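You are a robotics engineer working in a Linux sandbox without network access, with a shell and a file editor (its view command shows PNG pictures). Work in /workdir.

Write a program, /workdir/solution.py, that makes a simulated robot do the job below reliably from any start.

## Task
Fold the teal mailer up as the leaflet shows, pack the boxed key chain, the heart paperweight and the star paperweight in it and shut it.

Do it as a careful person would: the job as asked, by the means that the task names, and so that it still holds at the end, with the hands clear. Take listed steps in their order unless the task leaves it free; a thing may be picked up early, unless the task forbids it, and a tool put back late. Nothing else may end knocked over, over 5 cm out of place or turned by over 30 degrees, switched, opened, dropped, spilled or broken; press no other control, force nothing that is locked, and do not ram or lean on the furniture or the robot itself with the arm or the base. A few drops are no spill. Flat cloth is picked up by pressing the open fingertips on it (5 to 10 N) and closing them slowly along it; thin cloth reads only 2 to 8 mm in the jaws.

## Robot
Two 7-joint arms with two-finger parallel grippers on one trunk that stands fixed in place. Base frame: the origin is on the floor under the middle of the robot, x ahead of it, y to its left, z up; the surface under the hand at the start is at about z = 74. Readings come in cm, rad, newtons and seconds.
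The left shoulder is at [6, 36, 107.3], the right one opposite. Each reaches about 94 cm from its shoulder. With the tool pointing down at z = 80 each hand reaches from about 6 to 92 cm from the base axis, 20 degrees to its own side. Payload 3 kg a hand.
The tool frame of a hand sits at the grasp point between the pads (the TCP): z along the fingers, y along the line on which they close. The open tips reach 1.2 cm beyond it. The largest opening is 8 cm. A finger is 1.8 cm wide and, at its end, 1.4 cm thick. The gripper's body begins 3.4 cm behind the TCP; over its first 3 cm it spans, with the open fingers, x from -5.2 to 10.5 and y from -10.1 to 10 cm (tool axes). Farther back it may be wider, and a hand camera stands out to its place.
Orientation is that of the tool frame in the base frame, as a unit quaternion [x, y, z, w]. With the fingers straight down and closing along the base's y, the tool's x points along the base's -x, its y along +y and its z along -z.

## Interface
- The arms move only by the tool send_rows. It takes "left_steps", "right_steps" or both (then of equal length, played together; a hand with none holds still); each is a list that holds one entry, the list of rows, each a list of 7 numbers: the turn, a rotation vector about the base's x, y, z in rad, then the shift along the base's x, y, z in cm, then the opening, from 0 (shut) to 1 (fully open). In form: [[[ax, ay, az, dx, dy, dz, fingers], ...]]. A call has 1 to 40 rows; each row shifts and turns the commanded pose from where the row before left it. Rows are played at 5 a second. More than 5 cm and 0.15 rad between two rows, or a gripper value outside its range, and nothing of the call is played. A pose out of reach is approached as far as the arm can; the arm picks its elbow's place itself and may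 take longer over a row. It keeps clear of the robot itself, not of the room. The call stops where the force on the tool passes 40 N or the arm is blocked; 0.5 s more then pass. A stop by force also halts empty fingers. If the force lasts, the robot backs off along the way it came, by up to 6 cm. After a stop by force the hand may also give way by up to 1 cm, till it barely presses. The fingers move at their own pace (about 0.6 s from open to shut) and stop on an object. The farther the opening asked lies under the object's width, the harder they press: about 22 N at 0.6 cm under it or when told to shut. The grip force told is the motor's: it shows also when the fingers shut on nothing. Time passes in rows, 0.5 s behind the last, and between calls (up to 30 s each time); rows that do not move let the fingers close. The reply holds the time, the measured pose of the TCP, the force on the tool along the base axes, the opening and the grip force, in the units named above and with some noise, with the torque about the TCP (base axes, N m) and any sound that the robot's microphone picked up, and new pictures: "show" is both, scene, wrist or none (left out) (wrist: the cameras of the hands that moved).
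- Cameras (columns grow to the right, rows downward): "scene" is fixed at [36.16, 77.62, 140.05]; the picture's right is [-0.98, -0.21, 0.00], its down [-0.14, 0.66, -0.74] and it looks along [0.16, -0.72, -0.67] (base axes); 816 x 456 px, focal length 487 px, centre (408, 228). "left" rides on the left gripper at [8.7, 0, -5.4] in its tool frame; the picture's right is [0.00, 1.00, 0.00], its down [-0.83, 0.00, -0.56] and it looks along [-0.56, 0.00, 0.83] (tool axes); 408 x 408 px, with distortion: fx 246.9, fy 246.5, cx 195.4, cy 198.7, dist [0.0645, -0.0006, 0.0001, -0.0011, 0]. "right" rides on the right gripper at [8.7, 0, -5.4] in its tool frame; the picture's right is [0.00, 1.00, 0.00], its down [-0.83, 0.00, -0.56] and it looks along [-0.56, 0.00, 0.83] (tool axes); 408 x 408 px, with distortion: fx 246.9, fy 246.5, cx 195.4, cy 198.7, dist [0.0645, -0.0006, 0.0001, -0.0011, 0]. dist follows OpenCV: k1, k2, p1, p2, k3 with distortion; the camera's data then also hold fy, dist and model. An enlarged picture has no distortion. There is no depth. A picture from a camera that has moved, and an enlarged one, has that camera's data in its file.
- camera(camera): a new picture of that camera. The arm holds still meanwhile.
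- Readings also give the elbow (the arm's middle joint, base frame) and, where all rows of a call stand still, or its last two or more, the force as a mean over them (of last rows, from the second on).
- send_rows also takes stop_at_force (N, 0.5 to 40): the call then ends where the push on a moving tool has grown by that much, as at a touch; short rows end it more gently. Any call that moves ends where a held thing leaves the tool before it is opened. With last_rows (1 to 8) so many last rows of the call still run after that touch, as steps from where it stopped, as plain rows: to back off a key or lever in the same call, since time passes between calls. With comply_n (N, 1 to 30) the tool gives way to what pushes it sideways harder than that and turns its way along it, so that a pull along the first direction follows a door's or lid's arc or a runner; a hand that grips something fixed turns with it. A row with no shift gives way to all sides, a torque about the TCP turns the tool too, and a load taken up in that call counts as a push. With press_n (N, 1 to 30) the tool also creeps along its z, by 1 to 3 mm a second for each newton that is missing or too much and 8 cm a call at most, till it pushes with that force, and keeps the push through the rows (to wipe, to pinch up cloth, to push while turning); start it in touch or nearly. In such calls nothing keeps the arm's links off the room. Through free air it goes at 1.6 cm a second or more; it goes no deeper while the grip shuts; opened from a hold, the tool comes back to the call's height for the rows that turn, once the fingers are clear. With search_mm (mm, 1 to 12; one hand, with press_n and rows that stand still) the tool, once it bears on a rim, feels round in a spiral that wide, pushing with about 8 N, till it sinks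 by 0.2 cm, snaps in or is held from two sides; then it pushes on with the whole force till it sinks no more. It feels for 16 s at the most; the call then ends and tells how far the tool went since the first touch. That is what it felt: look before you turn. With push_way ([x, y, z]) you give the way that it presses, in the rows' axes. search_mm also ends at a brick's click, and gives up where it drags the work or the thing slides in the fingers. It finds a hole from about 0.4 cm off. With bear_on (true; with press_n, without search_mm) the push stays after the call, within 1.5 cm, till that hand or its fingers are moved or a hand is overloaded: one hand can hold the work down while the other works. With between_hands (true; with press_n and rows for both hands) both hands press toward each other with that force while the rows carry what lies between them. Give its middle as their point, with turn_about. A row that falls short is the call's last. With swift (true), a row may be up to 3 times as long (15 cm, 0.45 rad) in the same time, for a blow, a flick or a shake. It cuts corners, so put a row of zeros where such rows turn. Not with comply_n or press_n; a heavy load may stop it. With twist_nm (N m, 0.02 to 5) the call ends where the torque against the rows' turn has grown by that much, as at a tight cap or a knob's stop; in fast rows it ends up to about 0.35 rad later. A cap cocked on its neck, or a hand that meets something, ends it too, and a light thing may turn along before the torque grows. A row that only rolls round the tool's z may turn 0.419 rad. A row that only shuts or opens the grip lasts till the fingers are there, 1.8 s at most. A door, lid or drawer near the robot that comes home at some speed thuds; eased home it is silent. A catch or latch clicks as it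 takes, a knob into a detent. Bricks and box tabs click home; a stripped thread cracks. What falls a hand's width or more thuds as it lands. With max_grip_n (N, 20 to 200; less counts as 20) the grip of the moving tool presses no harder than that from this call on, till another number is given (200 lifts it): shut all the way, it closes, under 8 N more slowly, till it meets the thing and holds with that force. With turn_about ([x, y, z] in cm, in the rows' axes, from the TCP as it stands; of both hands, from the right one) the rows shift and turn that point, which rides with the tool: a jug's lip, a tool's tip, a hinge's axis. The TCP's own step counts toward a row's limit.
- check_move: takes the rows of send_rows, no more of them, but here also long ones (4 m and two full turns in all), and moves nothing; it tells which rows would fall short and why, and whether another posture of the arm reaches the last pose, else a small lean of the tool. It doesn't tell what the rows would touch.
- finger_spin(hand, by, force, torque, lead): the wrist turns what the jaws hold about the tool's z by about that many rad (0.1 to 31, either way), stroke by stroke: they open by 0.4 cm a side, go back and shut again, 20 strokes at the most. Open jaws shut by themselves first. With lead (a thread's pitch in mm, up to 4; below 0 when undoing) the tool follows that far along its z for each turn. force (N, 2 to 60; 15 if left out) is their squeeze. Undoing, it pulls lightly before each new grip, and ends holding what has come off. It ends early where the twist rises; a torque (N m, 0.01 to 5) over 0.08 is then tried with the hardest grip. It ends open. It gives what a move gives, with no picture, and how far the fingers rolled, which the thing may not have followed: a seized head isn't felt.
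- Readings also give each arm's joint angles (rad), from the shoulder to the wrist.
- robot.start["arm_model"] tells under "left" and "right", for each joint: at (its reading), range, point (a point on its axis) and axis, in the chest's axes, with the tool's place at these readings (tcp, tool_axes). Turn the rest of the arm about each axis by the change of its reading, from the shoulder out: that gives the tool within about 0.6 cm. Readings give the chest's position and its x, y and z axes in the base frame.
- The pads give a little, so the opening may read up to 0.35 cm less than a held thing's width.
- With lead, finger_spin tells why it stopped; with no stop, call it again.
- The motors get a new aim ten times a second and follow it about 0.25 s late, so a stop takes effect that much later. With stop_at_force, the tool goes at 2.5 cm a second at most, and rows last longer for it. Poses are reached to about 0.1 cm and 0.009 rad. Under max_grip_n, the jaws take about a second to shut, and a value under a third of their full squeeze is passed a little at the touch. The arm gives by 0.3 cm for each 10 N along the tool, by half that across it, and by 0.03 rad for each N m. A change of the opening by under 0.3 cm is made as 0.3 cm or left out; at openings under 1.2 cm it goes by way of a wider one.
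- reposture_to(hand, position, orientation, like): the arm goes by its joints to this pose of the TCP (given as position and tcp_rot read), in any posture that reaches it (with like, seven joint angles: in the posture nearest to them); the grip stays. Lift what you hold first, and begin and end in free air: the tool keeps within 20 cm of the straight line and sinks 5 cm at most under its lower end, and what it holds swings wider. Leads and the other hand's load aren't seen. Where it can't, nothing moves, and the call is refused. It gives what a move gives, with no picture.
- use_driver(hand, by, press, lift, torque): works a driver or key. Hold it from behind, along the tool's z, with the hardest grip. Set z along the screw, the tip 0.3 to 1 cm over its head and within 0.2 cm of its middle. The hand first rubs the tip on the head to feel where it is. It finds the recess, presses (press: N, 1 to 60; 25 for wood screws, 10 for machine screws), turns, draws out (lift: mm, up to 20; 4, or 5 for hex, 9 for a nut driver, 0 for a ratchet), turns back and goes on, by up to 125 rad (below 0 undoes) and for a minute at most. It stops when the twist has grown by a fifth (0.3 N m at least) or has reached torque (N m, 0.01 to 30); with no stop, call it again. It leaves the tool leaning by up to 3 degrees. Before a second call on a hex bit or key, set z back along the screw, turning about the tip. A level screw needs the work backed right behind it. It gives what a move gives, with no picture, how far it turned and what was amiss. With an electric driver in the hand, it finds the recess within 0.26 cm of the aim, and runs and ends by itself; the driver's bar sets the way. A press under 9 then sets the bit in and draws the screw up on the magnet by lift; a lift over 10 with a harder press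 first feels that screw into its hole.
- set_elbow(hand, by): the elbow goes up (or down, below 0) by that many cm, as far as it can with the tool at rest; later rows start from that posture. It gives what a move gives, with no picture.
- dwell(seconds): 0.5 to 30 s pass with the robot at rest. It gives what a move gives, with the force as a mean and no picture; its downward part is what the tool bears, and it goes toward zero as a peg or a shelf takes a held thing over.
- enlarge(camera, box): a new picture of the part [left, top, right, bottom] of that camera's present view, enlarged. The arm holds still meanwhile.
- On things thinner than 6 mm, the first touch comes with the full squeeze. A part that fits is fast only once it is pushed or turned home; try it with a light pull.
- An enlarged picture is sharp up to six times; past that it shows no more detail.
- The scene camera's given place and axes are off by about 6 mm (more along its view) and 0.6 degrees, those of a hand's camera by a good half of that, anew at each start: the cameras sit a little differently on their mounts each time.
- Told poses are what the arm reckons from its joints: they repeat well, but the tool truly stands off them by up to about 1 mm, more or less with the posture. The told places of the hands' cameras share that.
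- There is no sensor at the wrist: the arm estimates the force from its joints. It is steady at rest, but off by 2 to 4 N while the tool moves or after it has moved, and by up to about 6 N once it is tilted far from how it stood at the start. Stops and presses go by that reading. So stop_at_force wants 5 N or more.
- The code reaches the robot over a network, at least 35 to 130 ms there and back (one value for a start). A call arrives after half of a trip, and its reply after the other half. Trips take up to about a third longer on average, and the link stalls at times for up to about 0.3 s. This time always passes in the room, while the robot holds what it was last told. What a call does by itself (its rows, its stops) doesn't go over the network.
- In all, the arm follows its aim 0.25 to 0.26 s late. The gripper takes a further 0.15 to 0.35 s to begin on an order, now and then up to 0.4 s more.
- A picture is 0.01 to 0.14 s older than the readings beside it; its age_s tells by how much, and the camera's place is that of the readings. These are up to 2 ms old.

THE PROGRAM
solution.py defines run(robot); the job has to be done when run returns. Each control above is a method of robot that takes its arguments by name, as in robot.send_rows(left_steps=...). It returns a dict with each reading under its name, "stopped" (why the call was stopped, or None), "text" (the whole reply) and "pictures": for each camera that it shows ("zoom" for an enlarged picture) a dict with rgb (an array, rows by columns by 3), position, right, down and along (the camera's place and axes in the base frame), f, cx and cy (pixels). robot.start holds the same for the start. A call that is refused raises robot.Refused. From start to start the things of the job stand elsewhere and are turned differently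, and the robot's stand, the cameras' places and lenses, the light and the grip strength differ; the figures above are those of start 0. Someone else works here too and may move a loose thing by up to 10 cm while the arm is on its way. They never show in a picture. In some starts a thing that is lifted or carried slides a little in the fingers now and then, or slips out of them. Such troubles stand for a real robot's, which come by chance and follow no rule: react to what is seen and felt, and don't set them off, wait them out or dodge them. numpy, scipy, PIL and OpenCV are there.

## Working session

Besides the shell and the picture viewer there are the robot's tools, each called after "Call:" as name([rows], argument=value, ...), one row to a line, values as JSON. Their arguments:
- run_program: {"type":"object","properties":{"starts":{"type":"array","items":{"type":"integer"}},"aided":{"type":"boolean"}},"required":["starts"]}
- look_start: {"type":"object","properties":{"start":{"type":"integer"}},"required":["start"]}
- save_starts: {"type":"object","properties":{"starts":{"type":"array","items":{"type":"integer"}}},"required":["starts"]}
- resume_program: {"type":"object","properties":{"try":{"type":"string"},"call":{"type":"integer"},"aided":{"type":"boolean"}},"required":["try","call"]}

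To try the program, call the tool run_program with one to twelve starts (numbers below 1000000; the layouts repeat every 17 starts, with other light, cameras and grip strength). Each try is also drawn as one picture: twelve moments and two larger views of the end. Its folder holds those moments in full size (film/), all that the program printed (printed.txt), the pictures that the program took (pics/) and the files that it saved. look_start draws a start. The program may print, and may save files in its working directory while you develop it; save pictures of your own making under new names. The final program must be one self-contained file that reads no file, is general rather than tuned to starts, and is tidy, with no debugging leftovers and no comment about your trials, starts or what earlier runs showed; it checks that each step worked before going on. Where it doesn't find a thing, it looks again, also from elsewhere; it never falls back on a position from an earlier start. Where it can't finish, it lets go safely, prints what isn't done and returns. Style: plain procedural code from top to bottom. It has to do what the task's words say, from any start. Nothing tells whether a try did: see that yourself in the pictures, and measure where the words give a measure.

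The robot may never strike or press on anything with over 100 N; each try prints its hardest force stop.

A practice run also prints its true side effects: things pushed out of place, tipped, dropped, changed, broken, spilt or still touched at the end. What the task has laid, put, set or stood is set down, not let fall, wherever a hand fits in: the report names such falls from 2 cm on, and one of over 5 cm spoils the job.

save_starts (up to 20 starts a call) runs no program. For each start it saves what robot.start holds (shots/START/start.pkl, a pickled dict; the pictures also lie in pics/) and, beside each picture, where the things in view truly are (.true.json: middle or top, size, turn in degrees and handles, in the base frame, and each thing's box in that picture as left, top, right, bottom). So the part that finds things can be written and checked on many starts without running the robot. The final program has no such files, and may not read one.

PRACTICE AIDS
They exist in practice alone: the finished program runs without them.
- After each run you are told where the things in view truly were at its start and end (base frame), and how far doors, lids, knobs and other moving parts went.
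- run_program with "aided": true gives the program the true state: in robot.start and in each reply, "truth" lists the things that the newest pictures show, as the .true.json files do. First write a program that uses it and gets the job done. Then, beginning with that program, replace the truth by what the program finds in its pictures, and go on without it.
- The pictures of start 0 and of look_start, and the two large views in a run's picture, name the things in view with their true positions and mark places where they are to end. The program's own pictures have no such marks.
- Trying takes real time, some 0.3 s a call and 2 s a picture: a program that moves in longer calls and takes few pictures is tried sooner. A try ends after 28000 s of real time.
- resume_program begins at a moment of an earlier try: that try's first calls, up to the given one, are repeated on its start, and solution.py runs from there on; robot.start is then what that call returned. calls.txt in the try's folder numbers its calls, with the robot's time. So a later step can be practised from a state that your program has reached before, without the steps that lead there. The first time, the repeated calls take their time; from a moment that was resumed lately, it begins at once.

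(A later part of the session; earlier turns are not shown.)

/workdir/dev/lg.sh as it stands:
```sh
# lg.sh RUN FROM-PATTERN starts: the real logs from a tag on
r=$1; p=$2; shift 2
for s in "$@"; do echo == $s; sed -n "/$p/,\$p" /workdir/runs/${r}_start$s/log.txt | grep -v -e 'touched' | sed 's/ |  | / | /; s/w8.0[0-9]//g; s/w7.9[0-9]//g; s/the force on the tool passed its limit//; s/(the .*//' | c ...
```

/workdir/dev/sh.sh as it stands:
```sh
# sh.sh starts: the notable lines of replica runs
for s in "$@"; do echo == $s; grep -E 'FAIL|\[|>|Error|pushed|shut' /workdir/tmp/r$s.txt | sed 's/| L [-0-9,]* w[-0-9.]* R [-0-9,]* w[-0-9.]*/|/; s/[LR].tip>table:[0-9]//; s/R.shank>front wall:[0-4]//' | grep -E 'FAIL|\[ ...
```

Call:
run_program(starts=[17,18,19,20,22,23,24,27], aided=true)

```text
start 17: the program ran to its end; ended at 276 s after 165 calls; force stops 0; side effects: mailer back is still touched; mailer right back ear is still touched; mailer left side is still touched; mailer left inner is still touched; mailer right dust is still touched; picture: runs/054_start17/film.png
truly, at the start (base frame, cm): teal mailer middle [42.9, 19.2, 74.1], turned -109.0 degrees; boxed key chain middle [65.7, -10.2, 74.8], turned -83.0 degrees; teal mailer inside top [43.3, 19.1, 74.3], turned -109.0 degrees; heart paperweight middle [46.4, -27.0, 74.8], turned 129.0 degrees; star paperweight middle [42.1, -10.1, 74.8], turned 39.0 degrees; teal mailer left back ear middle [56.0, 27.8, 74.1], turned to 0.0 degrees (shut 90.0, open 0.0); teal mailer left outer wall middle [47.2, 32.0, 74.1], turned to 0.0 degrees (shut 90.0, open 0.0); teal mailer back wall middle [52.2, 16.1, 74.1], turned to -0.0 degrees (shut 90.0, open 0.0); teal mailer left wall top middle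 [48.5, 35.8, 74.1], turned to 0.0 degrees (shut 90.0, open 0.0); teal mailer left lid wing middle [65.0, 23.9, 74.1], turned to 0.0 degrees (shut 90.0, open 0.0); teal mailer left inner wall middle [49.7, 39.5, 74.1], turned to 0.0 degrees (shut 90.0, open 0.0); teal mailer lid middle [61.4, 13.0, 74.1], turned to -0.0 degrees (shut 90.0, open 0.0); teal mailer right lid wing middle [57.7, 2.2, 74.1], turned to 0.0 degrees (shut 90.0, open 0.0); teal mailer left front ear middle [37.7, 33.9, 74.1], turned to -0.0 degrees (shut 90.0, open 0.0); teal mailer right inner wall middle [36.1, -1.1, 74.1], turned to 0.0 degrees (shut 90.0, open 0.0); teal mailer right back ear middle [48.2, 4.5, 74.1], turned to 0.0 degrees (shut 90.0, open 0.0)
truly, at the end (base frame, cm): teal mailer middle [48.6, 10.0, 74.2], turned -92.0 degrees; teal mailer inside top [49.0, 10.0, 74.3], turned -92.0 degrees; heart paperweight middle [43.8, -36.2, 74.8], turned 179.0 degrees; teal mailer right back ear middle [54.3, 3.1, 77.7], turned to 172.0 degrees (shut 90.0, open 0.0); teal mailer left inner wall middle [48.9, 18.7, 78.1], turned to 101.1 degrees (shut 90.0, open 0.0); teal mailer left outer wall middle [48.9, 19.8, 77.8], turned to 90.2 degrees (shut 90.0, open 0.0); teal mailer left front ear middle [45.3, 19.6, 77.9], turned to 89.9 degrees (shut 90.0, open 0.0); teal mailer left wall top middle [48.9, 19.4, 81.6], turned to 71.8 degrees (shut 90.0, open 0.0); teal mailer left back ear middle [52.4, 19.4, 77.8], turned to 89.8 degrees (shut 90.0, open 0.0); teal mailer back wall middle [54.9, 9.8, 77.8], turned to 87.9 degrees (shut 90.0, open 0.0); teal mailer right outer wall middle [48.2, -3.5, 74.2], turned to 0.2 degrees (shut 90.0, open 0.0); teal mailer right lid wing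 middle [59.4, -1.8, 85.1], turned to 2.7 degrees (shut 90.0, open 0.0); teal mailer front wall middle [42.2, 10.2, 77.8], turned to 86.2 degrees (shut 90.0, open 0.0); teal mailer lid middle [59.8, 9.6, 85.0], turned to -51.1 degrees (shut 90.0, open 0.0); teal mailer right wall top middle [48.0, -7.5, 74.2], turned to 0.4 degrees (shut 90.0, open 0.0); teal mailer left lid wing middle [59.9, 21.0, 85.4], turned to 11.1 degrees (shut 90.0, open 0.0)
truly, parts that move: teal mailer left back ear turns from 90 (shut) to 0 (open) degrees: 0 at the start, -3.7 to 172 on the way, 89.8 at the end; teal mailer left outer wall turns from 90 (shut) to 0 (open) degrees: 0 at the start, -0.1 to 90.5 on the way, 90.2 at the end; teal mailer back wall turns from 90 (shut) to 0 (open) degrees: -0 at the start, -0.7 to 137.1 on the way, 87.9 at the end; teal mailer left wall top turns from 90 (shut) to 0 (open) degrees: 0 at the start, 0 to 98.9 on the way, 71.8 at the end; teal mailer left lid wing turns from 90 (shut) to 0 (open) degrees: 0 at the start, -28.9 to 85 on the way, 11.1 at the end; teal mailer left inner wall turns from 90 (shut) to 0 (open) degrees: 0 at the start, 0 to 101.1 on the way, 101.1 at the end; teal mailer lid turns from 90 (shut) to 0 (open) degrees: -0 at the start, -97.6 to 3.9 on the way, -51.1 at the end; teal mailer right lid wing turns from 90 (shut) to 0 (open) degrees: 0 at the start, 0 to 4.2 on the way, 2.7 at the end
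#164 not done: the inner wall does not go down

start 18: the program ran to its end; ended at 337 s after 190 calls; force stops 0; side effects: mailer back is still touched; mailer right back ear is still touched; mailer left side is still touched; mailer left inner is still touched; picture: runs/054_start18/film.png
truly, at the start (base frame, cm): teal mailer middle [51.5, 18.1, 74.1], turned -8.0 degrees; boxed key chain middle [46.5, -13.8, 74.8], turned -92.0 degrees; teal mailer inside top [51.6, 18.5, 74.3], turned -8.0 degrees; heart paperweight middle [61.6, -6.4, 74.8], turned 138.0 degrees; star paperweight middle [37.0, -19.1, 74.8], turned -179.0 degrees; teal mailer back wall middle [52.9, 27.8, 74.1], turned to -0.0 degrees (shut 90.0, open 0.0); teal mailer right front ear middle [62.3, 6.9, 74.1], turned to -0.0 degrees (shut 90.0, open 0.0); teal mailer left back ear middle [40.7, 29.4, 74.1], turned to 0.0 degrees (shut 90.0, open 0.0); teal mailer lid middle [54.2, 37.4, 74.1], turned to -0.0 degrees (shut 90.0, open 0.0); teal mailer left outer wall middle [38.1, 20.0, 74.1], turned to -0.0 degrees (shut 90.0, open 0.0); teal mailer right back ear middle [65.0, 26.0, 74.1], turned to 0.0 degrees (shut 90.0, open 0.0); teal mailer left lid wing middle [42.9, 39.0, 74.1], turned to 0.0 degrees (shut 90.0, open 0.0); blue t-shirt middle [76.3, -46.1, 76.2], its own corners (two of the hem, then the upper outer ends) [[75.7, -43.0, 74.1], [73.8, -45.3, 74.2], [79.0, -51.1, 74.1], [67.6, -44.5, 74.6]], the middle of its top edge [84.3, -44.8, 75.2], 25% lying open; teal mailer left wall top middle [34.2, 20.6, 74.1], turned to 0.0 degrees (shut 90.0, open 0.0); teal mailer front wall middle [50.2, 8.4, 74.1], turned to 0.0 degrees (shut 90.0, open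 0.0); teal mailer right outer wall middle [64.9, 16.3, 74.1], turned to 0.0 degrees (shut 90.0, open 0.0)
truly, at the end (base frame, cm): teal mailer middle [48.3, 10.3, 74.2], turned -91.0 degrees; boxed key chain middle [43.9, -46.1, 74.8], turned -91.0 degrees; teal mailer inside top [48.7, 10.3, 74.3], turned -91.0 degrees; heart paperweight middle [43.9, -56.0, 74.8], turned -178.0 degrees; teal mailer right back ear middle [54.1, 3.5, 77.7], turned to 172.0 degrees (shut 90.0, open 0.0); teal mailer left inner wall middle [48.5, 18.8, 78.1], turned to 87.8 degrees (shut 90.0, open 0.0); teal mailer left outer wall middle [48.5, 20.2, 77.9], turned to 89.2 degrees (shut 90.0, open 0.0); teal mailer left wall top middle [48.5, 19.9, 81.6], turned to 81.0 degrees (shut 90.0, open 0.0); teal mailer left front ear middle [44.9, 19.9, 77.9], turned to 89.5 degrees (shut 90.0, open 0.0); teal mailer left back ear middle [52.0, 19.8, 77.8], turned to 89.5 degrees (shut 90.0, open 0.0); teal mailer back wall middle [54.6, 10.2, 77.8], turned to 87.2 degrees (shut 90.0, open 0.0); teal mailer right outer wall middle [48.1, -3.2, 74.2], turned to 0.2 degrees (shut 90.0, open 0.0); teal mailer right lid wing middle [59.6, -1.3, 84.9], turned to 1.4 degrees (shut 90.0, open 0.0); teal mailer front wall middle [41.9, 10.4, 77.9], turned to 86.3 degrees (shut 90.0, open 0.0); teal mailer right wall top middle [48.0, -7.2, 74.2], turned to 0.5 degrees (shut 90.0, open 0.0); teal mailer lid middle [59.8, 10.1, 84.8], turned to -52.0 degrees (shut 90.0, open 0.0)
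truly, parts that move: teal mailer back wall turns from 90 (shut) to 0 (open) degrees: -0 at the start, -0.7 to 135.4 on the way, 87.2 at the end; teal mailer right front ear turns from 90 (shut) to 0 (open) degrees: -0 at the start, -68 to 1.2 on the way, -25.9 at the end; teal mailer left back ear turns from 90 (shut) to 0 (open) degrees: 0 at the start, -1.5 to 172 on the way, 89.5 at the end; teal mailer lid turns from 90 (shut) to 0 (open) degrees: -0 at the start, -96.8 to 3.3 on the way, -52 at the end; teal mailer left outer wall turns from 90 (shut) to 0 (open) degrees: -0 at the start, -0.4 to 90.7 on the way, 89.2 at the end; teal mailer right back ear turns from 90 (shut) to 0 (open) degrees: 0 at the start, -1.5 to 172 on the way, 172 at the end; teal mailer left lid wing turns from 90 (shut) to 0 (open) degrees: 0 at the start, -28.8 to 86 on the way, 11.5 at the end; teal mailer left wall top turns from 90 (shut) to 0 (open) degrees: 0 at the start, 0 to 98.3 on the way, 81 at the end
#189 not done: the inner wall does not go down

start 19: the program ran to its end; ended at 338 s after 196 calls; force stops 0; side effects: mailer back is still touched; mailer right back ear is still touched; mailer left side is still touched; mailer left inner is still touched; mailer right dust is still touched; picture: runs/054_start19/film.png
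truly, at the start (base frame, cm): teal mailer middle [58.6, 9.0, 74.1], turned -149.0 degrees; boxed key chain middle [41.8, -23.1, 74.8], turned -52.0 degrees; teal mailer inside top [58.8, 8.7, 74.3], turned -149.0 degrees; heart paperweight middle [60.1, -23.8, 74.8], turned 140.0 degrees; star paperweight middle [53.1, -36.3, 74.8], turned 29.0 degrees; teal mailer front wall middle [53.5, 17.3, 74.1], turned to 0.0 degrees (shut 90.0, open 0.0); teal mailer left front ear middle [64.0, 23.6, 74.1], turned to -0.0 degrees (shut 90.0, open 0.0); teal mailer left outer wall middle [70.1, 16.0, 74.1], turned to 0.0 degrees (shut 90.0, open 0.0); teal mailer back wall middle [63.7, 0.6, 74.1], turned to -0.0 degrees (shut 90.0, open 0.0); teal mailer right front ear middle [43.1, 10.8, 74.1], turned to -0.0 degrees (shut 90.0, open 0.0); teal mailer right outer wall middle [47.1, 1.9, 74.1], turned to 0.0 degrees (shut 90.0, open 0.0); teal mailer left wall top middle [73.5, 18.1, 74.1], turned to 0.0 degrees (shut 90.0, open 0.0); teal mailer right lid wing middle [59.0, -13.6, 74.1], turned to 0.0 degrees (shut 90.0, open 0.0); teal mailer left back ear middle [74.1, 7.1, 74.1], turned to 0.0 degrees (shut 90.0, open 0.0); teal mailer right back ear middle [53.2, -5.7, 74.1], turned to 0.0 degrees (shut 90.0, open 0.0); teal mailer right wall top middle [43.7, -0.1, 74.1], turned to 0.0 degrees (shut 90.0, open 0.0)
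truly, at the end (base frame, cm): teal mailer middle [48.3, 9.9, 74.1], turned -90.0 degrees; boxed key chain middle [50.0, -55.9, 74.8], turned -88.0 degrees; teal mailer inside top [48.7, 9.9, 74.3], turned -90.0 degrees; teal mailer right back ear middle [54.2, 3.1, 77.7], turned to 172.0 degrees (shut 90.0, open 0.0); teal mailer left inner wall middle [48.4, 18.6, 78.1], turned to 97.3 degrees (shut 90.0, open 0.0); teal mailer left outer wall middle [48.4, 19.7, 77.8], turned to 89.4 degrees (shut 90.0, open 0.0); teal mailer left wall top middle [48.4, 19.4, 81.5], turned to 74.7 degrees (shut 90.0, open 0.0); teal mailer left front ear middle [44.8, 19.4, 77.8], turned to 89.5 degrees (shut 90.0, open 0.0); teal mailer left back ear middle [51.9, 19.4, 77.8], turned to 89.5 degrees (shut 90.0, open 0.0); teal mailer back wall middle [54.6, 9.8, 77.8], turned to 87.2 degrees (shut 90.0, open 0.0); teal mailer right outer wall middle [48.2, -3.6, 74.2], turned to 0.2 degrees (shut 90.0, open 0.0); teal mailer right lid wing middle [59.6, -1.6, 85.0], turned to 3.1 degrees (shut 90.0, open 0.0); teal mailer front wall middle [41.9, 9.9, 77.8], turned to 86.3 degrees (shut 90.0, open 0.0); teal mailer lid middle [59.7, 9.8, 84.9], turned to -52.0 degrees (shut 90.0, open 0.0); teal mailer right wall top middle [48.2, -7.6, 74.2], turned to 0.5 degrees (shut 90.0, open 0.0); teal mailer left lid wing middle [59.5, 21.2, 85.3], turned to 11.3 degrees (shut 90.0, open 0.0)
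truly, parts that move: teal mailer front wall turns from 90 (shut) to 0 (open) degrees: 0 at the start, 0 to 159.5 on the way, 86.3 at the end; teal mailer left front ear turns from 90 (shut) to 0 (open) degrees: -0 at the start, -68.2 to 161 on the way, 89.5 at the end; teal mailer left outer wall turns from 90 (shut) to 0 (open) degrees: 0 at the start, -0.1 to 90.6 on the way, 89.4 at the end; teal mailer back wall turns from 90 (shut) to 0 (open) degrees: -0 at the start, -0.6 to 135.5 on the way, 87.2 at the end; teal mailer right front ear turns from 90 (shut) to 0 (open) degrees: -0 at the start, -68.2 to 1.3 on the way, -31 at the end; teal mailer right outer wall turns from 90 (shut) to 0 (open) degrees: 0 at the start, 0 to 1.2 on the way, 0.2 at the end; teal mailer left wall top turns from 90 (shut) to 0 (open) degrees: 0 at the start, 0 to 98.5 on the way, 74.7 at the end; teal mailer right lid wing turns from 90 (shut) to 0 (open) degrees: 0 at the start, 0 to 3.3 on the way, 3.1 at the end
#29 trying again, as the heart paperweight has slipped from the jaws
#195 not done: the inner wall does not go down

start 20: the program ran to its end; ended at 333 s after 189 calls; force stops 0; side effects: mailer back is still touched; mailer right back ear is still touched; mailer left side is still touched; mailer left inner is still touched; mailer right dust is still touched; picture: runs/054_start20/film.png
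truly, at the start (base frame, cm): teal mailer middle [58.3, 14.6, 74.1], turned -5.0 degrees; boxed key chain middle [39.7, -19.4, 74.8], turned -108.0 degrees; teal mailer inside top [58.3, 15.0, 74.3], turned -5.0 degrees; heart paperweight middle [44.6, -5.2, 74.8], turned -130.0 degrees; star paperweight middle [56.8, -10.5, 74.8], turned 30.0 degrees; teal mailer left outer wall middle [44.9, 15.7, 74.1], turned to 0.0 degrees (shut 90.0, open 0.0); teal mailer left back ear middle [46.9, 25.3, 74.1], turned to 0.0 degrees (shut 90.0, open 0.0); teal mailer back wall middle [59.1, 24.4, 74.1], turned to -0.0 degrees (shut 90.0, open 0.0); teal mailer left wall top middle [40.9, 16.1, 74.1], turned to 0.0 degrees (shut 90.0, open 0.0); teal mailer left front ear middle [45.3, 6.0, 74.1], turned to -0.0 degrees (shut 90.0, open 0.0); teal mailer left inner wall middle [37.0, 16.4, 74.1], turned to 0.0 degrees (shut 90.0, open 0.0); teal mailer front wall middle [57.5, 4.8, 74.1], turned to 0.0 degrees (shut 90.0, open 0.0); teal mailer left lid wing middle [48.6, 34.9, 74.1], turned to 0.0 degrees (shut 90.0, open 0.0); teal mailer lid middle [60.0, 34.0, 74.1], turned to -0.0 degrees (shut 90.0, open 0.0); teal mailer right back ear middle [71.3, 23.2, 74.1], turned to 0.0 degrees (shut 90.0, open 0.0); teal mailer right outer wall middle [71.8, 13.4, 74.1], turned to 0.0 degrees (shut 90.0, open 0.0)
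truly, at the end (base frame, cm): teal mailer middle [48.4, 9.9, 74.1], turned -90.0 degrees; teal mailer inside top [48.8, 9.9, 74.3], turned -90.0 degrees; teal mailer right back ear middle [54.4, 3.1, 77.7], turned to 172.0 degrees (shut 90.0, open 0.0); teal mailer left inner wall middle [48.5, 18.5, 78.1], turned to 98.6 degrees (shut 90.0, open 0.0); teal mailer left outer wall middle [48.5, 19.7, 77.8], turned to 89.9 degrees (shut 90.0, open 0.0); teal mailer left wall top middle [48.5, 19.4, 81.6], turned to 73.5 degrees (shut 90.0, open 0.0); teal mailer left front ear middle [44.9, 19.4, 77.8], turned to 90.0 degrees (shut 90.0, open 0.0); teal mailer left back ear middle [52.0, 19.3, 77.8], turned to 90.2 degrees (shut 90.0, open 0.0); teal mailer back wall middle [54.8, 9.9, 77.8], turned to 87.0 degrees (shut 90.0, open 0.0); teal mailer right outer wall middle [48.4, -3.6, 74.2], turned to 0.1 degrees (shut 90.0, open 0.0); teal mailer right lid wing middle [59.8, -1.6, 85.0], turned to 2.1 degrees (shut 90.0, open 0.0); teal mailer front wall middle [42.1, 9.9, 77.8], turned to 86.5 degrees (shut 90.0, open 0.0); teal mailer lid middle [59.8, 9.9, 85.0], turned to -51.0 degrees (shut 90.0, open 0.0); teal mailer right wall top middle [48.4, -7.6, 74.2], turned to 0.2 degrees (shut 90.0, open 0.0); teal mailer left lid wing middle [59.5, 21.2, 85.4], turned to 12.1 degrees (shut 90.0, open 0.0); teal mailer right front ear middle [40.8, -2.1, 77.6], turned to -28.3 degrees (shut 90.0, open 0.0)
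truly, parts that move: teal mailer left outer wall turns from 90 (shut) to 0 (open) degrees: 0 at the start, -0.2 to 90.6 on the way, 89.9 at the end; teal mailer left back ear turns from 90 (shut) to 0 (open) degrees: 0 at the start, -0.3 to 172 on the way, 90.2 at the end; teal mailer back wall turns from 90 (shut) to 0 (open) degrees: -0 at the start, -0.7 to 134.3 on the way, 87 at the end; teal mailer left wall top turns from 90 (shut) to 0 (open) degrees: 0 at the start, 0 to 98.8 on the way, 73.5 at the end; teal mailer left front ear turns from 90 (shut) to 0 (open) degrees: -0 at the start, -63.8 to 162.2 on the way, 90 at the end; teal mailer left inner wall turns from 90 (shut) to 0 (open) degrees: 0 at the start, 0 to 98.6 on the way, 98.6 at the end; teal mailer front wall turns from 90 (shut) to 0 (open) degrees: 0 at the start, 0 to 158.3 on the way, 86.5 at the end; teal mailer left lid wing turns from 90 (shut) to 0 (open) degrees: 0 at the start, -28.3 to 85.3 on the way, 12.1 at the end
#188 not done: the inner wall does not go down

start 22: the program ran to its end; ended at 286 s after 176 calls; force stops 0; side effects: mailer back is still touched; mailer right back ear is still touched; mailer left side is still touched; mailer left inner is still touched; mailer right dust is still touched; picture: runs/054_start22/film.png
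truly, at the start (base frame, cm): teal mailer middle [54.3, 14.5, 74.1], turned -102.0 degrees; boxed key chain middle [56.8, -20.0, 74.8], turned 84.0 degrees; teal mailer inside top [54.7, 14.4, 74.3], turned -102.0 degrees; heart paperweight middle [41.5, -18.0, 74.8], turned 46.0 degrees; star paperweight middle [41.9, -26.7, 74.8], turned -82.0 degrees; teal mailer left outer wall middle [57.2, 27.7, 74.1], turned to 0.0 degrees (shut 90.0, open 0.0); teal mailer left wall top middle [58.0, 31.6, 74.1], turned to 0.0 degrees (shut 90.0, open 0.0); teal mailer left front ear middle [47.4, 28.5, 74.1], turned to -0.0 degrees (shut 90.0, open 0.0); teal mailer left back ear middle [66.4, 24.5, 74.1], turned to 0.0 degrees (shut 90.0, open 0.0); teal mailer front wall middle [44.8, 16.6, 74.1], turned to 0.0 degrees (shut 90.0, open 0.0); teal mailer left inner wall middle [58.8, 35.5, 74.1], turned to 0.0 degrees (shut 90.0, open 0.0); teal mailer back wall middle [63.9, 12.5, 74.1], turned to -0.0 degrees (shut 90.0, open 0.0); teal mailer left lid wing middle [75.8, 21.6, 74.1], turned to 0.0 degrees (shut 90.0, open 0.0); teal mailer right outer wall middle [51.5, 1.3, 74.1], turned to -0.0 degrees (shut 90.0, open 0.0); teal mailer lid middle [73.4, 10.5, 74.1], turned to -0.0 degrees (shut 90.0, open 0.0); teal mailer right front ear middle [42.3, 4.5, 74.1], turned to -0.0 degrees (shut 90.0, open 0.0)
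truly, at the end (base frame, cm): teal mailer middle [48.6, 10.0, 74.1], turned -91.0 degrees; teal mailer inside top [49.0, 10.0, 74.3], turned -91.0 degrees; teal mailer right back ear middle [54.4, 3.2, 77.7], turned to 172.0 degrees (shut 90.0, open 0.0); teal mailer left inner wall middle [48.8, 18.7, 78.1], turned to 97.6 degrees (shut 90.0, open 0.0); teal mailer left outer wall middle [48.8, 19.9, 77.8], turned to 89.9 degrees (shut 90.0, open 0.0); teal mailer left front ear middle [45.2, 19.6, 77.8], turned to 90.4 degrees (shut 90.0, open 0.0); teal mailer left wall top middle [48.8, 19.5, 81.5], turned to 74.1 degrees (shut 90.0, open 0.0); teal mailer left back ear middle [52.3, 19.4, 77.8], turned to 90.5 degrees (shut 90.0, open 0.0); teal mailer back wall middle [54.9, 9.9, 77.8], turned to 87.3 degrees (shut 90.0, open 0.0); teal mailer right outer wall middle [48.4, -3.5, 74.2], turned to 0.1 degrees (shut 90.0, open 0.0); teal mailer right lid wing middle [59.6, -1.6, 85.2], turned to 3.7 degrees (shut 90.0, open 0.0); teal mailer front wall middle [42.3, 10.1, 77.8], turned to 86.9 degrees (shut 90.0, open 0.0); teal mailer lid middle [59.9, 9.8, 85.0], turned to -50.8 degrees (shut 90.0, open 0.0); teal mailer right wall top middle [48.3, -7.5, 74.2], turned to 0.3 degrees (shut 90.0, open 0.0); teal mailer left lid wing middle [59.8, 21.2, 85.5], turned to 12.2 degrees (shut 90.0, open 0.0); teal mailer right front ear middle [40.6, -1.7, 77.6], turned to -32.2 degrees (shut 90.0, open 0.0)
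truly, parts that move: teal mailer left outer wall turns from 90 (shut) to 0 (open) degrees: 0 at the start, -0.1 to 90.6 on the way, 89.9 at the end; teal mailer left wall top turns from 90 (shut) to 0 (open) degrees: 0 at the start, -0.2 to 99 on the way, 74.1 at the end; teal mailer left front ear turns from 90 (shut) to 0 (open) degrees: -0 at the start, -68.4 to 162.5 on the way, 90.4 at the end; teal mailer left back ear turns from 90 (shut) to 0 (open) degrees: 0 at the start, -2.8 to 172 on the way, 90.5 at the end; teal mailer front wall turns from 90 (shut) to 0 (open) degrees: 0 at the start, 0 to 159.6 on the way, 86.9 at the end; teal mailer left inner wall turns from 90 (shut) to 0 (open) degrees: 0 at the start, -0.2 to 97.6 on the way, 97.6 at the end; teal mailer back wall turns from 90 (shut) to 0 (open) degrees: -0 at the start, -0.7 to 136.5 on the way, 87.3 at the end; teal mailer left lid wing turns from 90 (shut) to 0 (open) degrees: 0 at the start, -28.2 to 85.1 on the way, 12.2 at the end
#33 trying again, as the boxed key chain is not in the jaws
#175 not done: the inner wall does not go down

start 23: the program ran to its end; ended at 334 s after 192 calls; force stops 0; side effects: mailer back is still touched; mailer right back ear is still touched; mailer left side is still touched; mailer left inner is still touched; picture: runs/054_start23/film.png
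truly, at the start (base frame, cm): teal mailer middle [57.3, -5.0, 74.1], turned 26.0 degrees; boxed key chain middle [41.7, -26.7, 74.8], turned 171.0 degrees; teal mailer inside top [57.1, -4.6, 74.3], turned 26.0 degrees; heart paperweight middle [37.4, -42.0, 74.8], turned -122.0 degrees; star paperweight middle [56.9, -31.2, 74.8], turned 171.0 degrees; teal mailer back wall middle [52.9, 3.8, 74.1], turned to -0.0 degrees (shut 90.0, open 0.0); teal mailer lid middle [48.6, 12.4, 74.1], turned to -0.0 degrees (shut 90.0, open 0.0); teal mailer left lid wing middle [38.4, 7.3, 74.1], turned to 0.0 degrees (shut 90.0, open 0.0); teal mailer left back ear middle [42.0, -1.8, 74.1], turned to 0.0 degrees (shut 90.0, open 0.0); teal mailer tuck flap middle [44.5, 20.7, 74.1], turned to -0.0 degrees (shut 90.0, open 0.0); teal mailer right lid wing middle [58.8, 17.5, 74.1], turned to 0.0 degrees (shut 90.0, open 0.0); teal mailer right back ear middle [63.9, 9.1, 74.1], turned to 0.0 degrees (shut 90.0, open 0.0); teal mailer left outer wall middle [45.2, -11.0, 74.1], turned to 0.0 degrees (shut 90.0, open 0.0); teal mailer left wall top middle [41.6, -12.8, 74.1], turned to 0.0 degrees (shut 90.0, open 0.0); teal mailer right outer wall middle [69.3, 1.0, 74.1], turned to 0.0 degrees (shut 90.0, open 0.0); teal mailer left inner wall middle [38.1, -14.5, 74.1], turned to 0.0 degrees (shut 90.0, open 0.0)
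truly, at the end (base frame, cm): teal mailer middle [48.4, 10.0, 74.1], turned -91.0 degrees; teal mailer inside top [48.8, 10.0, 74.3], turned -91.0 degrees; star paperweight middle [44.2, -55.9, 74.8], turned -178.0 degrees; teal mailer right back ear middle [54.2, 3.2, 77.7], turned to 172.0 degrees (shut 90.0, open 0.0); teal mailer left inner wall middle [48.6, 18.8, 78.1], turned to 100.1 degrees (shut 90.0, open 0.0); teal mailer left outer wall middle [48.6, 19.9, 77.8], turned to 89.7 degrees (shut 90.0, open 0.0); teal mailer left wall top middle [48.6, 19.5, 81.6], turned to 72.9 degrees (shut 90.0, open 0.0); teal mailer left front ear middle [45.0, 19.6, 77.8], turned to 89.5 degrees (shut 90.0, open 0.0); teal mailer left back ear middle [52.2, 19.4, 77.8], turned to 90.5 degrees (shut 90.0, open 0.0); teal mailer back wall middle [54.7, 9.9, 77.8], turned to 87.0 degrees (shut 90.0, open 0.0); teal mailer right outer wall middle [48.1, -3.5, 74.2], turned to 0.1 degrees (shut 90.0, open 0.0); teal mailer right lid wing middle [59.5, -1.6, 85.0], turned to 1.4 degrees (shut 90.0, open 0.0); teal mailer front wall middle [42.0, 10.1, 77.8], turned to 86.6 degrees (shut 90.0, open 0.0); teal mailer right wall top middle [48.1, -7.5, 74.2], turned to 0.4 degrees (shut 90.0, open 0.0); teal mailer lid middle [59.8, 9.8, 85.0], turned to -51.1 degrees (shut 90.0, open 0.0); teal mailer left lid wing middle [59.7, 21.2, 85.4], turned to 11.5 degrees (shut 90.0, open 0.0)
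truly, parts that move: teal mailer back wall turns from 90 (shut) to 0 (open) degrees: -0 at the start, -0.7 to 134.4 on the way, 87 at the end; teal mailer lid turns from 90 (shut) to 0 (open) degrees: -0 at the start, -95.2 to 3.6 on the way, -51.1 at the end; teal mailer left lid wing turns from 90 (shut) to 0 (open) degrees: 0 at the start, -28.9 to 85.6 on the way, 11.5 at the end; teal mailer left back ear turns from 90 (shut) to 0 (open) degrees: 0 at the start, -0.4 to 172 on the way, 90.5 at the end; teal mailer tuck flap turns from 90 (shut) to 0 (open) degrees: -0 at the start, -0 to 0.7 on the way, 0.6 at the end; teal mailer right lid wing turns from 90 (shut) to 0 (open) degrees: 0 at the start, 0 to 2.2 on the way, 1.4 at the end; teal mailer right back ear turns from 90 (shut) to 0 (open) degrees: 0 at the start, -0.4 to 172 on the way, 172 at the end; teal mailer left outer wall turns from 90 (shut) to 0 (open) degrees: 0 at the start, -0.1 to 90.7 on the way, 89.7 at the end
#191 not done: the inner wall does not go down

start 24: the program ran to its end; ended at 293 s after 177 calls; force stops 0; side effects: mailer back is still touched; mailer right back ear is still touched; mailer left side is still touched; mailer left inner is still touched; mailer right dust is still touched; picture: runs/054_start24/film.png
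truly, at the start (base frame, cm): teal mailer middle [41.1, 22.8, 74.1], turned -77.0 degrees; boxed key chain middle [45.6, -6.9, 74.8], turned 90.0 degrees; teal mailer inside top [41.5, 22.8, 74.3], turned -77.0 degrees; heart paperweight middle [48.9, -20.6, 74.8], turned 148.0 degrees; star paperweight middle [57.2, 6.4, 74.8], turned -168.0 degrees; teal mailer back wall middle [50.7, 25.0, 74.1], turned to -0.0 degrees (shut 90.0, open 0.0); teal mailer left back ear middle [47.7, 36.9, 74.1], turned to 0.0 degrees (shut 90.0, open 0.0); teal mailer left outer wall middle [38.0, 35.9, 74.1], turned to 0.0 degrees (shut 90.0, open 0.0); teal mailer lid middle [60.1, 27.2, 74.1], turned to -0.0 degrees (shut 90.0, open 0.0); teal mailer left lid wing middle [57.4, 38.4, 74.1], turned to 0.0 degrees (shut 90.0, open 0.0); teal mailer right inner wall middle [46.1, 1.9, 74.1], turned to 0.0 degrees (shut 90.0, open 0.0); teal mailer left wall top middle [37.1, 39.8, 74.1], turned to 0.0 degrees (shut 90.0, open 0.0); teal mailer right wall top middle [45.2, 5.7, 74.1], turned to 0.0 degrees (shut 90.0, open 0.0); teal mailer right back ear middle [53.4, 13.0, 74.1], turned to 0.0 degrees (shut 90.0, open 0.0); teal mailer left inner wall middle [36.2, 43.6, 74.1], turned to 0.0 degrees (shut 90.0, open 0.0); teal mailer front wall middle [31.6, 20.5, 74.1], turned to 0.0 degrees (shut 90.0, open 0.0)
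truly, at the end (base frame, cm): teal mailer middle [48.5, 10.1, 74.2], turned -91.0 degrees; boxed key chain middle [43.9, -46.1, 74.8], turned 90.0 degrees; teal mailer inside top [48.9, 10.1, 74.3], turned -91.0 degrees; heart paperweight middle [43.9, -36.0, 74.8], turned -179.0 degrees; star paperweight middle [44.5, -54.8, 74.8], turned -178.0 degrees; teal mailer right back ear middle [54.3, 3.3, 77.7], turned to 172.0 degrees (shut 90.0, open 0.0); teal mailer left inner wall middle [48.6, 18.8, 78.1], turned to 100.2 degrees (shut 90.0, open 0.0); teal mailer left outer wall middle [48.7, 19.9, 77.8], turned to 90.3 degrees (shut 90.0, open 0.0); teal mailer left front ear middle [45.0, 19.7, 77.8], turned to 90.0 degrees (shut 90.0, open 0.0); teal mailer left wall top middle [48.7, 19.6, 81.6], turned to 72.2 degrees (shut 90.0, open 0.0); teal mailer left back ear middle [52.2, 19.5, 77.8], turned to 90.3 degrees (shut 90.0, open 0.0); teal mailer back wall middle [54.8, 10.0, 77.8], turned to 88.0 degrees (shut 90.0, open 0.0); teal mailer right outer wall middle [48.3, -3.4, 74.2], turned to 0.1 degrees (shut 90.0, open 0.0); teal mailer right lid wing middle [59.5, -1.5, 85.1], turned to 2.2 degrees (shut 90.0, open 0.0); teal mailer front wall middle [42.1, 10.2, 77.8], turned to 86.4 degrees (shut 90.0, open 0.0); teal mailer lid middle [59.7, 9.9, 85.0], turned to -51.1 degrees (shut 90.0, open 0.0)
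truly, parts that move: teal mailer back wall turns from 90 (shut) to 0 (open) degrees: -0 at the start, -0.6 to 136.1 on the way, 88 at the end; teal mailer left back ear turns from 90 (shut) to 0 (open) degrees: 0 at the start, -2.4 to 172 on the way, 90.3 at the end; teal mailer left outer wall turns from 90 (shut) to 0 (open) degrees: 0 at the start, -0.1 to 90.5 on the way, 90.3 at the end; teal mailer lid turns from 90 (shut) to 0 (open) degrees: -0 at the start, -97.2 to 3.6 on the way, -51.1 at the end; teal mailer left lid wing turns from 90 (shut) to 0 (open) degrees: 0 at the start, -29.4 to 85.8 on the way, 11.4 at the end; teal mailer right inner wall turns from 90 (shut) to 0 (open) degrees: 0 at the start, 0 to 0.5 on the way, 0.4 at the end; teal mailer left wall top turns from 90 (shut) to 0 (open) degrees: 0 at the start, 0 to 99.2 on the way, 72.2 at the end; teal mailer right wall top turns from 90 (shut) to 0 (open) degrees: 0 at the start, 0 to 0.6 on the way, 0.4 at the end
#50 trying again, as the star paperweight has slipped from the jaws
#176 not done: the inner wall does not go down

start 27: the program ran to its end; ended at 312 s after 187 calls; force stops 0; side effects: mailer back is still touched; mailer right back ear is still touched; mailer left side is still touched; mailer left inner is still touched; mailer right dust is still touched; picture: runs/054_start27/film.png
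truly, at the start (base frame, cm): teal mailer middle [53.8, 20.5, 74.1], turned -54.0 degrees; boxed key chain middle [68.0, -18.0, 74.8], turned 71.0 degrees; teal mailer inside top [54.1, 20.7, 74.3], turned -54.0 degrees; heart paperweight middle [57.0, -9.4, 74.8], turned -80.0 degrees; star paperweight middle [71.0, -9.1, 74.8], turned 70.0 degrees; teal mailer left outer wall middle [45.9, 31.4, 74.1], turned to -0.0 degrees (shut 90.0, open 0.0); teal mailer left front ear middle [38.8, 24.7, 74.1], turned to -0.0 degrees (shut 90.0, open 0.0); teal mailer left wall top middle [43.5, 34.6, 74.1], turned to 0.0 degrees (shut 90.0, open 0.0); teal mailer front wall middle [45.9, 14.7, 74.1], turned to 0.0 degrees (shut 90.0, open 0.0); teal mailer left inner wall middle [41.2, 37.8, 74.1], turned to 0.0 degrees (shut 90.0, open 0.0); teal mailer left back ear middle [54.4, 36.1, 74.1], turned to 0.0 degrees (shut 90.0, open 0.0); teal mailer right inner wall middle [66.4, 3.2, 74.1], turned to 0.0 degrees (shut 90.0, open 0.0); teal mailer back wall middle [61.8, 26.2, 74.1], turned to -0.0 degrees (shut 90.0, open 0.0); teal mailer right front ear middle [53.2, 4.9, 74.1], turned to -0.0 degrees (shut 90.0, open 0.0); teal mailer right wall top middle [64.1, 6.3, 74.1], turned to 0.0 degrees (shut 90.0, open 0.0); teal mailer right outer wall middle [61.8, 9.6, 74.1], turned to -0.0 degrees (shut 90.0, open 0.0)
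truly, at the end (base frame, cm): teal mailer middle [48.4, 9.9, 74.1], turned -90.0 degrees; teal mailer inside top [48.8, 9.9, 74.3], turned -90.0 degrees; teal mailer right back ear middle [54.4, 3.1, 77.7], turned to 172.0 degrees (shut 90.0, open 0.0); teal mailer left inner wall middle [48.3, 18.5, 78.1], turned to 98.8 degrees (shut 90.0, open 0.0); teal mailer left outer wall middle [48.3, 19.7, 77.8], turned to 90.2 degrees (shut 90.0, open 0.0); teal mailer left wall top middle [48.3, 19.3, 81.6], turned to 73.1 degrees (shut 90.0, open 0.0); teal mailer left front ear middle [44.8, 19.3, 77.8], turned to 90.3 degrees (shut 90.0, open 0.0); teal mailer left back ear middle [51.9, 19.4, 77.8], turned to 90.3 degrees (shut 90.0, open 0.0); teal mailer back wall middle [54.7, 9.9, 77.8], turned to 86.8 degrees (shut 90.0, open 0.0); teal mailer right outer wall middle [48.4, -3.6, 74.2], turned to 0.1 degrees (shut 90.0, open 0.0); teal mailer right lid wing middle [59.9, -1.5, 85.0], turned to 2.1 degrees (shut 90.0, open 0.0); teal mailer front wall middle [42.0, 9.8, 77.8], turned to 86.8 degrees (shut 90.0, open 0.0); teal mailer lid middle [59.9, 9.9, 84.9], turned to -51.9 degrees (shut 90.0, open 0.0); teal mailer right wall top middle [48.5, -7.6, 74.2], turned to 0.3 degrees (shut 90.0, open 0.0); teal mailer left lid wing middle [59.5, 21.3, 85.4], turned to 12.3 degrees (shut 90.0, open 0.0); teal mailer right front ear middle [40.6, -2.0, 77.6], turned to -33.1 degrees (shut 90.0, open 0.0)
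truly, parts that move: teal mailer left outer wall turns from 90 (shut) to 0 (open) degrees: -0 at the start, -0.1 to 90.7 on the way, 90.2 at the end; teal mailer left front ear turns from 90 (shut) to 0 (open) degrees: -0 at the start, -67.8 to 161.7 on the way, 90.3 at the end; teal mailer left wall top turns from 90 (shut) to 0 (open) degrees: 0 at the start, 0 to 98.8 on the way, 73.1 at the end; teal mailer front wall turns from 90 (shut) to 0 (open) degrees: 0 at the start, 0 to 159.5 on the way, 86.8 at the end; teal mailer left inner wall turns from 90 (shut) to 0 (open) degrees: 0 at the start, 0 to 98.8 on the way, 98.8 at the end; teal mailer left back ear turns from 90 (shut) to 0 (open) degrees: 0 at the start, -1 to 172 on the way, 90.3 at the end; teal mailer right inner wall turns from 90 (shut) to 0 (open) degrees: 0 at the start, 0 to 0.3 on the way, 0.2 at the end; teal mailer back wall turns from 90 (shut) to 0 (open) degrees: -0 at the start, -0.7 to 135 on the way, 86.8 at the end
#21 trying again, as stopped in row 4 (right hand): the force on the tool changed by as much as was asked; the commanded pose now lies on the row's line, as far along as the tool got
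#186 not done: the inner wall does not go down
```

```bash
cd /workdir; sh dev/lg.sh 054 'upright' 17 18 20 | cut -c1-140; ls runs/054_start17 runs/054_start17/pics | tail -30; sh dev/sh.sh 0 2 6 9 15 10 | cut -c1-130 | head -60
```

```text
== 17
#152 261 upright: d -0.1,0.5,0.2 -2/0 | lo90 | L -2,-0,0 w6.52 R 1,-0,16 w0.61 
#154 264 let go: d -0.1,0.5,0.2 -2/0 | lo45 lt1 li1 | L -0,0,-0 w3.31 R -2,2,17 w0.58 
#157 270 180: d -0.1,0.6,0.1 -2/0 | lo84 lt85 li15 | L -1,2,3 w3.31 R -0,0,17 w0.58 
#160 272 down: d -0.1,0.6,0.1 -2/0 | lo90 lbe93 lt99 li48 lfe91 | L -2,2,5 w3.38 R -2,1,16 w0.58 
#162 274 w 0.5: d -0.1,0.6,0.2 -2/0 | lbe90 lt76 li95 lfe90 | L 3,0,2 w1.44 R 3,-1,16 w0.58 
#164 276 w 0: d -0.1,0.6,0.2 -2/0 | lt72 li101 | L 2,-0,3 w1.30 R -0,1,16 w0.58 
not done: the inner wall does not go down
#165 276 FAILED: d -0.1,0.6,0.2 -2/0 | L 2,-0,3 w1.30 R -0,1,16 w0.58 
== 18
#177 320 upright: d -0.3,0.3,0.2 -2/0 | lfe90 lo90 lt10 li9 | L -1,-1,-0 w6.49 R 0,-0,18 w0.59 
#179 324 let go: d -0.3,0.3,0.2 -2/0 | lt1 li1 | L 1,-0,-1 w3.28 R 1,-2,18 w0.59 
#182 329 180: d -0.3,0.3,0.1 -1/0 | lo85 lt87 li12 | L -0,1,2 w3.30 R 0,-1,18 w0.59 
#185 332 down: d -0.3,0.3,0.1 -1/0 | lfe93 lo90 lbe93 lt98 li48 | L -5,-0,3 w3.41 R 2,-1,15 w0.59 
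#187 335 w 0.5: d -0.2,0.3,0.2 -1/1 | lfe90 lbe90 lt82 li87 | L 4,2,-3 w1.65 R 0,0,16 w0.59 
#189 336 w 0: d -0.2,0.3,0.2 -1/1 | L 2,1,-3 w1.63 R -0,0,16 w0.59 
not done: the inner wall does not go down
#190 336 FAILED: d -0.2,0.3,0.2 -1/1 | L 2,1,-3 w1.63 R -0,0,16 w0.59 
== 20
#176 317 upright: d -0.2,0.5,0.2 -1/0 | lt10 li8 lo90 | L -1,-3,1 w6.50 R 1,-2,16 w0.61 
#178 320 let go: d -0.2,0.5,0.2 -1/0 | lt1 li1 lo45 B87 | L -0,-1,0 w3.26 R 3,-2,16 w0.61 
#181 326 180: d -0.2,0.4,0.1 0/0 | lt87 li12 lo85 | L -2,-2,3 w3.30 R 1,-2,17 w0.61 
#184 328 down: d -0.2,0.4,0.1 0/0 | lt99 li48 lo90 lfe93 lbe93 | L -3,-1,6 w3.36 R 1,-2,16 w0.61 
#186 330 w 0.5: d -0.1,0.4,0.1 0/0 | lt74 li98 lfe90 lbe90 | L 3,-1,3 w1.38 R 3,-2,17 w0.61 
#188 332 w 0: d -0.1,0.4,0.1 0/0 | L 3,-1,3 w1.38 R 3,-2,16 w0.61 
not done: the inner wall does not go down
#189 332 FAILED: d -0.1,0.4,0.1 0/0 | L 3,-1,3 w1.38 R 3,-2,16 w0.61 
151_scene.json
151_scene.png
154_scene.json
154_scene.png
157_scene.json
157_scene.png
159_scene.json
159_scene.png
162_scene.json
162_scene.png
166_left.json
166_left.png
170_scene.json
170_scene.png
173_scene.json
173_scene.png
175_scene.json
175_scene.png
177_scene.json
177_scene.png
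180_scene.json
180_scene.png
183_scene.json
183_scene.png
185_scene.json
185_scene.png
187_scene.json
187_scene.png
188_scene.json
188_scene.png
== 0
#75 117 prise: d 0.1,-0.0,0.1 -0/0 | lw28 | L.shank>l lid wing:11 
#87 138 pinched: d 0.1,0.2,0.6 0/4 | F41 lid1 | R.shank>front wall:6
#95 155 held: d 0.2,0.4,0.1 1/0 | F163 B-0 lfe-63 rfe-63 | [r q3 0.2]
#114 204 ear in: d 0.1,0.1,0.2 -0/0 | lfe160 lw24 | L.shank>l front ear:2 [l q4 0.8]
#116 211 ear 65: d 0.1,0.0,0.2 -0/0 | B88 lfe93 lbe56 rfe-30 | L.shank>l back ear:1
#117 214 ear round: d 0.3,0.2,0.1 -2/0 | B79 lbe116 lw22 | L.cam>l lid wing:0
#119 219 ear squeezed: d 0.2,0.0,0.1 -1/0 | B87 lid-64 lfe91 lbe172 lw26 | L.palm>l lid wing:0 L.bracket>l lid wing:1
#121 229 ear 65: d 0.2,-0.1,0.2 -2/0 | lfe90 lw24 rbe67 | L.bracket>l lid wing:1 R.shank>r back ear:0
#122 232 ear round: d 0.4,0.2,0.2 0/0 | rbe128 rw10 | L.bracket>l lid wing:2 R.palm>r lid wing:2
#124 236 ear squeezed: d 0.4,0.2,0.2 0/0 | F89 rbe172 rw17 | L.bracket>l lid wing:4 R.palm>r lid wing:5 R.bracket>r lid wing:4
#131 249 lifted: d 0.1,-0.5,2.9 -2/23 | B86 lid-60 lbe100 lo2 rw14 | R.palm>r lid wing:6 R.bracket>r lid wing:4
#133 253 down: d 0.1,0.2,0.2 0/0 | lid-56 lfe88 lw27 lo14 lt8 li8 rw9 | R.palm>r lid wing:5 R.bracket>r lid wing:5 L.shank>l inner
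#134 258 upright: d 0.2,0.0,0.2 1/0 | lfe90 lbe98 lo90 rw12 | R.palm>r lid wing:5 R.bracket>r lid wing:4
#135 260 let go: d 0.1,0.0,0.2 1/0 | lid-58 lw25 lo49 lt0 li0 | R.palm>r lid wing:4 R.bracket>r lid wing:2 L.shank>l inner wall:0
#137 266 180: d 0.1,0.0,0.2 1/0 | lo88 lt81 li17 | R.palm>r lid wing:3 R.bracket>r lid wing:2 L.shank>l inner wall:2
#139 268 down: d 0.1,0.0,0.2 1/0 | lbe91 lt97 li52 | R.palm>r lid wing:3 R.bracket>r lid wing:2
#140 271 w 0.5: d 0.0,0.0,0.3 1/1 | lo90 lt90 li90 | R.palm>r lid wing:3 R.bracket>r lid wing:2
#141 273 pressed: d -0.0,0.0,0.2 1/0 | lw24 | R.palm>r lid wing:3 R.bracket>r lid wing:2 L.palm>l wall top:8
#142 276 off: d -0.0,0.0,0.2 1/0 |  | R.palm>r lid wing:2 R.bracket>r lid wing:2 L.palm>l wall top:7
#146 285 holds: d 0.0,0.1,0.2 0/0 | rw10 | R.palm>r lid wing:2 R.bracket>r lid wing:2
#151 300 ear in: d -0.0,0.1,0.2 0/0 | B84 lid-56 rfe162 rbe99 rw2 | R.palm>r lid wing:1 R.shank>r front ear:2
#156 309 down: d -0.1,0.1,0.2 1/0 | lid-58 rfe93 ro14 rt9 ri8 | R.shank>r inner wall:2
#157 314 upright: d -0.1,0.2,0.1 1/0 | rbe97 ro90 | [arms 2.7]
#158 317 let go: d -0.1,0.2,0.1 1/0 | ro50 rt0 ri0 | R.shank>r inner wall:0
#160 322 180: d -0.1,0.1,0.1 1/0 | rfe91 ro88 rt81 ri17 | R.shank>r inner wall:2
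#164 329 pressed: d -0.0,0.1,0.1 0/0 |  | R.palm>r wall top:8
#165 333 off: d -0.0,0.1,0.1 0/0 |  | R.palm>r wall top:7
#187 411 tuck pinched: d 0.0,0.0,0.2 -0/0 | B89 lid-33 tuck11 lw90 | R.palm>r lid wing:1
#242 507 28: d -0.0,-0.0,0.1 0/0 | B90 lid24 | R.shank>lid:1
#244 512 42: d -0.0,-0.0,0.1 0/0 | B84 lid52 tuck106 rw88 | R.shank>lid:1
#247 523 pressed: d -0.0,-0.0,0.1 0/0 | F85 B90 lid91 tuck88 | R.shank>lid:2
#249 532 shut: d -0.0,-0.0,0.1 0/0 |  | 
== 2
#51  77 pushed: d 6.3,-7.5,0.1 35/0 |  | 
#62  95 pushed: d 2.9,-4.6,0.1 20/0 |  | 
#88 140 prise: d 0.1,-0.1,0.1 -1/0 | lw28 | L.shank>l lid wing:11 
#127 226 ear in: d 0.1,0.1,0.2 -0/0 | B67 lid-55 lfe160 lw24 | L.shank>l front ear:1 [l q4 0.7]
#129 234 ear 65: d 0.1,0.0,0.2 -0/0 | B87 lfe93 lbe58 | L.shank>l back ear:1
#130 236 ear round: d 0.3,0.2,0.1 -2/0 | B78 lbe118 rfe-30 | L.cam>l lid wing:0
#132 241 ear squeezed: d 0.2,0.0,0.1 -1/0 | B87 lid-65 lfe91 lbe172 lw27 | L.palm>l lid wing:1 L.shank>back wall:3 L.bracket>l lid
#134 252 ear 65: d 0.1,-0.1,0.2 -2/0 | lfe90 lw25 rbe67 | L.bracket>l lid wing:1 R.shank>r back ear:0
#135 254 ear round: d 0.3,0.2,0.2 0/0 | rbe128 rw10 | L.bracket>l lid wing:2 R.palm>r lid wing:2
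#137 258 ear squeezed: d 0.4,0.2,0.2 0/0 | rbe172 rw18 | L.bracket>l lid wing:3 R.palm>r lid wing:4 R.bracket>r lid wing:4
#144 271 lifted: d 0.1,-0.5,2.9 -2/22 | F89 lid-59 lfe88 lbe100 lo2 rw12 | R.palm>r lid wing:4 R.bracket>r lid wing:3
#146 275 down: d 0.2,0.2,0.2 0/0 | lid-56 lw27 lo14 lt8 li8 rw9 | R.palm>r lid wing:5 R.bracket>r lid wing:5 L.shank>l inner wall:
#147 280 upright: d 0.2,0.1,0.2 1/0 | lid-58 lbe98 lo89 rw12 | R.palm>r lid wing:5 R.bracket>r lid wing:4
#148 283 let go: d 0.1,0.0,0.2 1/0 | lw25 lo49 lt1 li1 | R.palm>r lid wing:4 R.bracket>r lid wing:2
#150 288 180: d 0.1,0.1,0.2 1/0 | lfe90 lo88 lt81 li17 | R.palm>r lid wing:3 R.bracket>r lid wing:3 L.shank>l inner wall:2
#152 291 down: d 0.1,0.1,0.2 1/0 | lbe91 lt97 li52 | R.palm>r lid wing:3 R.bracket>r lid wing:2
#153 293 w 0.5: d 0.0,0.1,0.2 0/1 | lo90 lt90 li90 | R.palm>r lid wing:3 R.bracket>r lid wing:2
#154 295 pressed: d -0.0,0.1,0.2 0/0 | lw23 | R.palm>r lid wing:3 R.bracket>r lid wing:2 L.palm>l wall top:8
#155 299 off: d -0.0,0.1,0.2 0/0 |  | R.palm>r lid wing:2 R.bracket>r lid wing:2 L.palm>l wall top:7
#159 307 holds: d 0.0,0.1,0.2 0/0 | B86 rw10 | R.palm>r lid wing:2 R.bracket>r lid wing:2
#164 322 ear in: d -0.0,0.1,0.2 0/0 | B84 lid-56 rfe162 rbe99 rw2 | R.palm>r lid wing:1 R.shank>r front ear:1
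#169 332 down: d -0.1,0.2,0.2 1/0 | lid-58 rfe93 ro14 rt9 ri8 | R.shank>r inner wall:2
#171 339 let go: d -0.1,0.2,0.1 1/0 | ro50 rt0 ri0 | R.shank>r inner wall:0
#173 345 180: d -0.1,0.2,0.1 1/0 | rfe91 ro88 rt81 ri17 | R.shank>r inner wall:3
#177 352 pressed: d -0.0,0.1,0.1 0/0 |  | R.palm>r wall top:9
#178 355 off: d -0.0,0.1,0.1 0/0 |  | R.palm>r wall top:7
```

```bash
cd /workdir; ls runs | tail -40 | tr '\n' ' '; grep -n -i -A14 'upright' runs/045*/printed.txt | cut -c1-200 | head -50; grep -n -A25 'def roll' dev/sides.py
```

```text
038_start16 039_start16 040_start16 041_start16 042_start16 043_start16 044_start16 045_start16 046_start16 047_start16 048_start16 049_start20 049_start21 049_start25 049_start31 050_start20 050_start21 050_start25 050_start31 051_start20 051_start21 051_start23 051_start25 051_start26 051_start31 052_start17 052_start18 052_start19 052_start22 052_start24 052_start27 053_start18 054_start17 054_start18 054_start19 054_start20 054_start22 054_start23 054_start24 054_start27 21:#50 216 upright: d 0.0,-0.1,0.3 0/2 | ro90 | L 1,-2,13 w0.29 R 2,0,0 w6.50 
22-#52 218 let go: d 0.0,-0.1,0.3 0/2 | ro45 rt1 ri1 | L 0,-1,11 w0.29 R -0,-0,0 w3.28 
77:def roll_side(side):
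78-    """Bend the inner wall over with the inner finger while the outer finger backs the outer wall; then squeeze."""
79-    def bend(x, z, lean):
80-        return step(side, *side_hand(side, x, z, lean, -3.05), pace=1.2)
81-
82-    def straddle(z, opening):
83-        return step(side, *side_hand(side, 9.97, z, 0, max(opening, 0.94) / 2), opening, pace=0.3, rows=3)
84-
85-    move(bend(21, 9.5, 15) + bend(14, 11.5, 15) + bend(9.5, 11.8, 15)); tell('90')
86-    move(bend(7.3, 11.3, 17) + bend(6.5, 9.8, 20) + bend(6.5, 7.9, 20)); tell('180')
87-    move(bend(5.5, 7.6, 20) + bend(5.3, 5.8, 8)); tell('240')
88-    move(bend(5.3, 3.6, 0)); tell('down')
89-    move(straddle(3.4, 2) + straddle(3.4, 0.9) + step(side, rows=3)); tell('w 0.9')
90-    move(straddle(2.3, 0.9)); tell('pressed')
91-    move(straddle(2.6, 0.9) + step(side, opening=2.5, rows=4) + step(side, vec(side * 9.5, -0.5, 12), pace=2)); tell('off')
```

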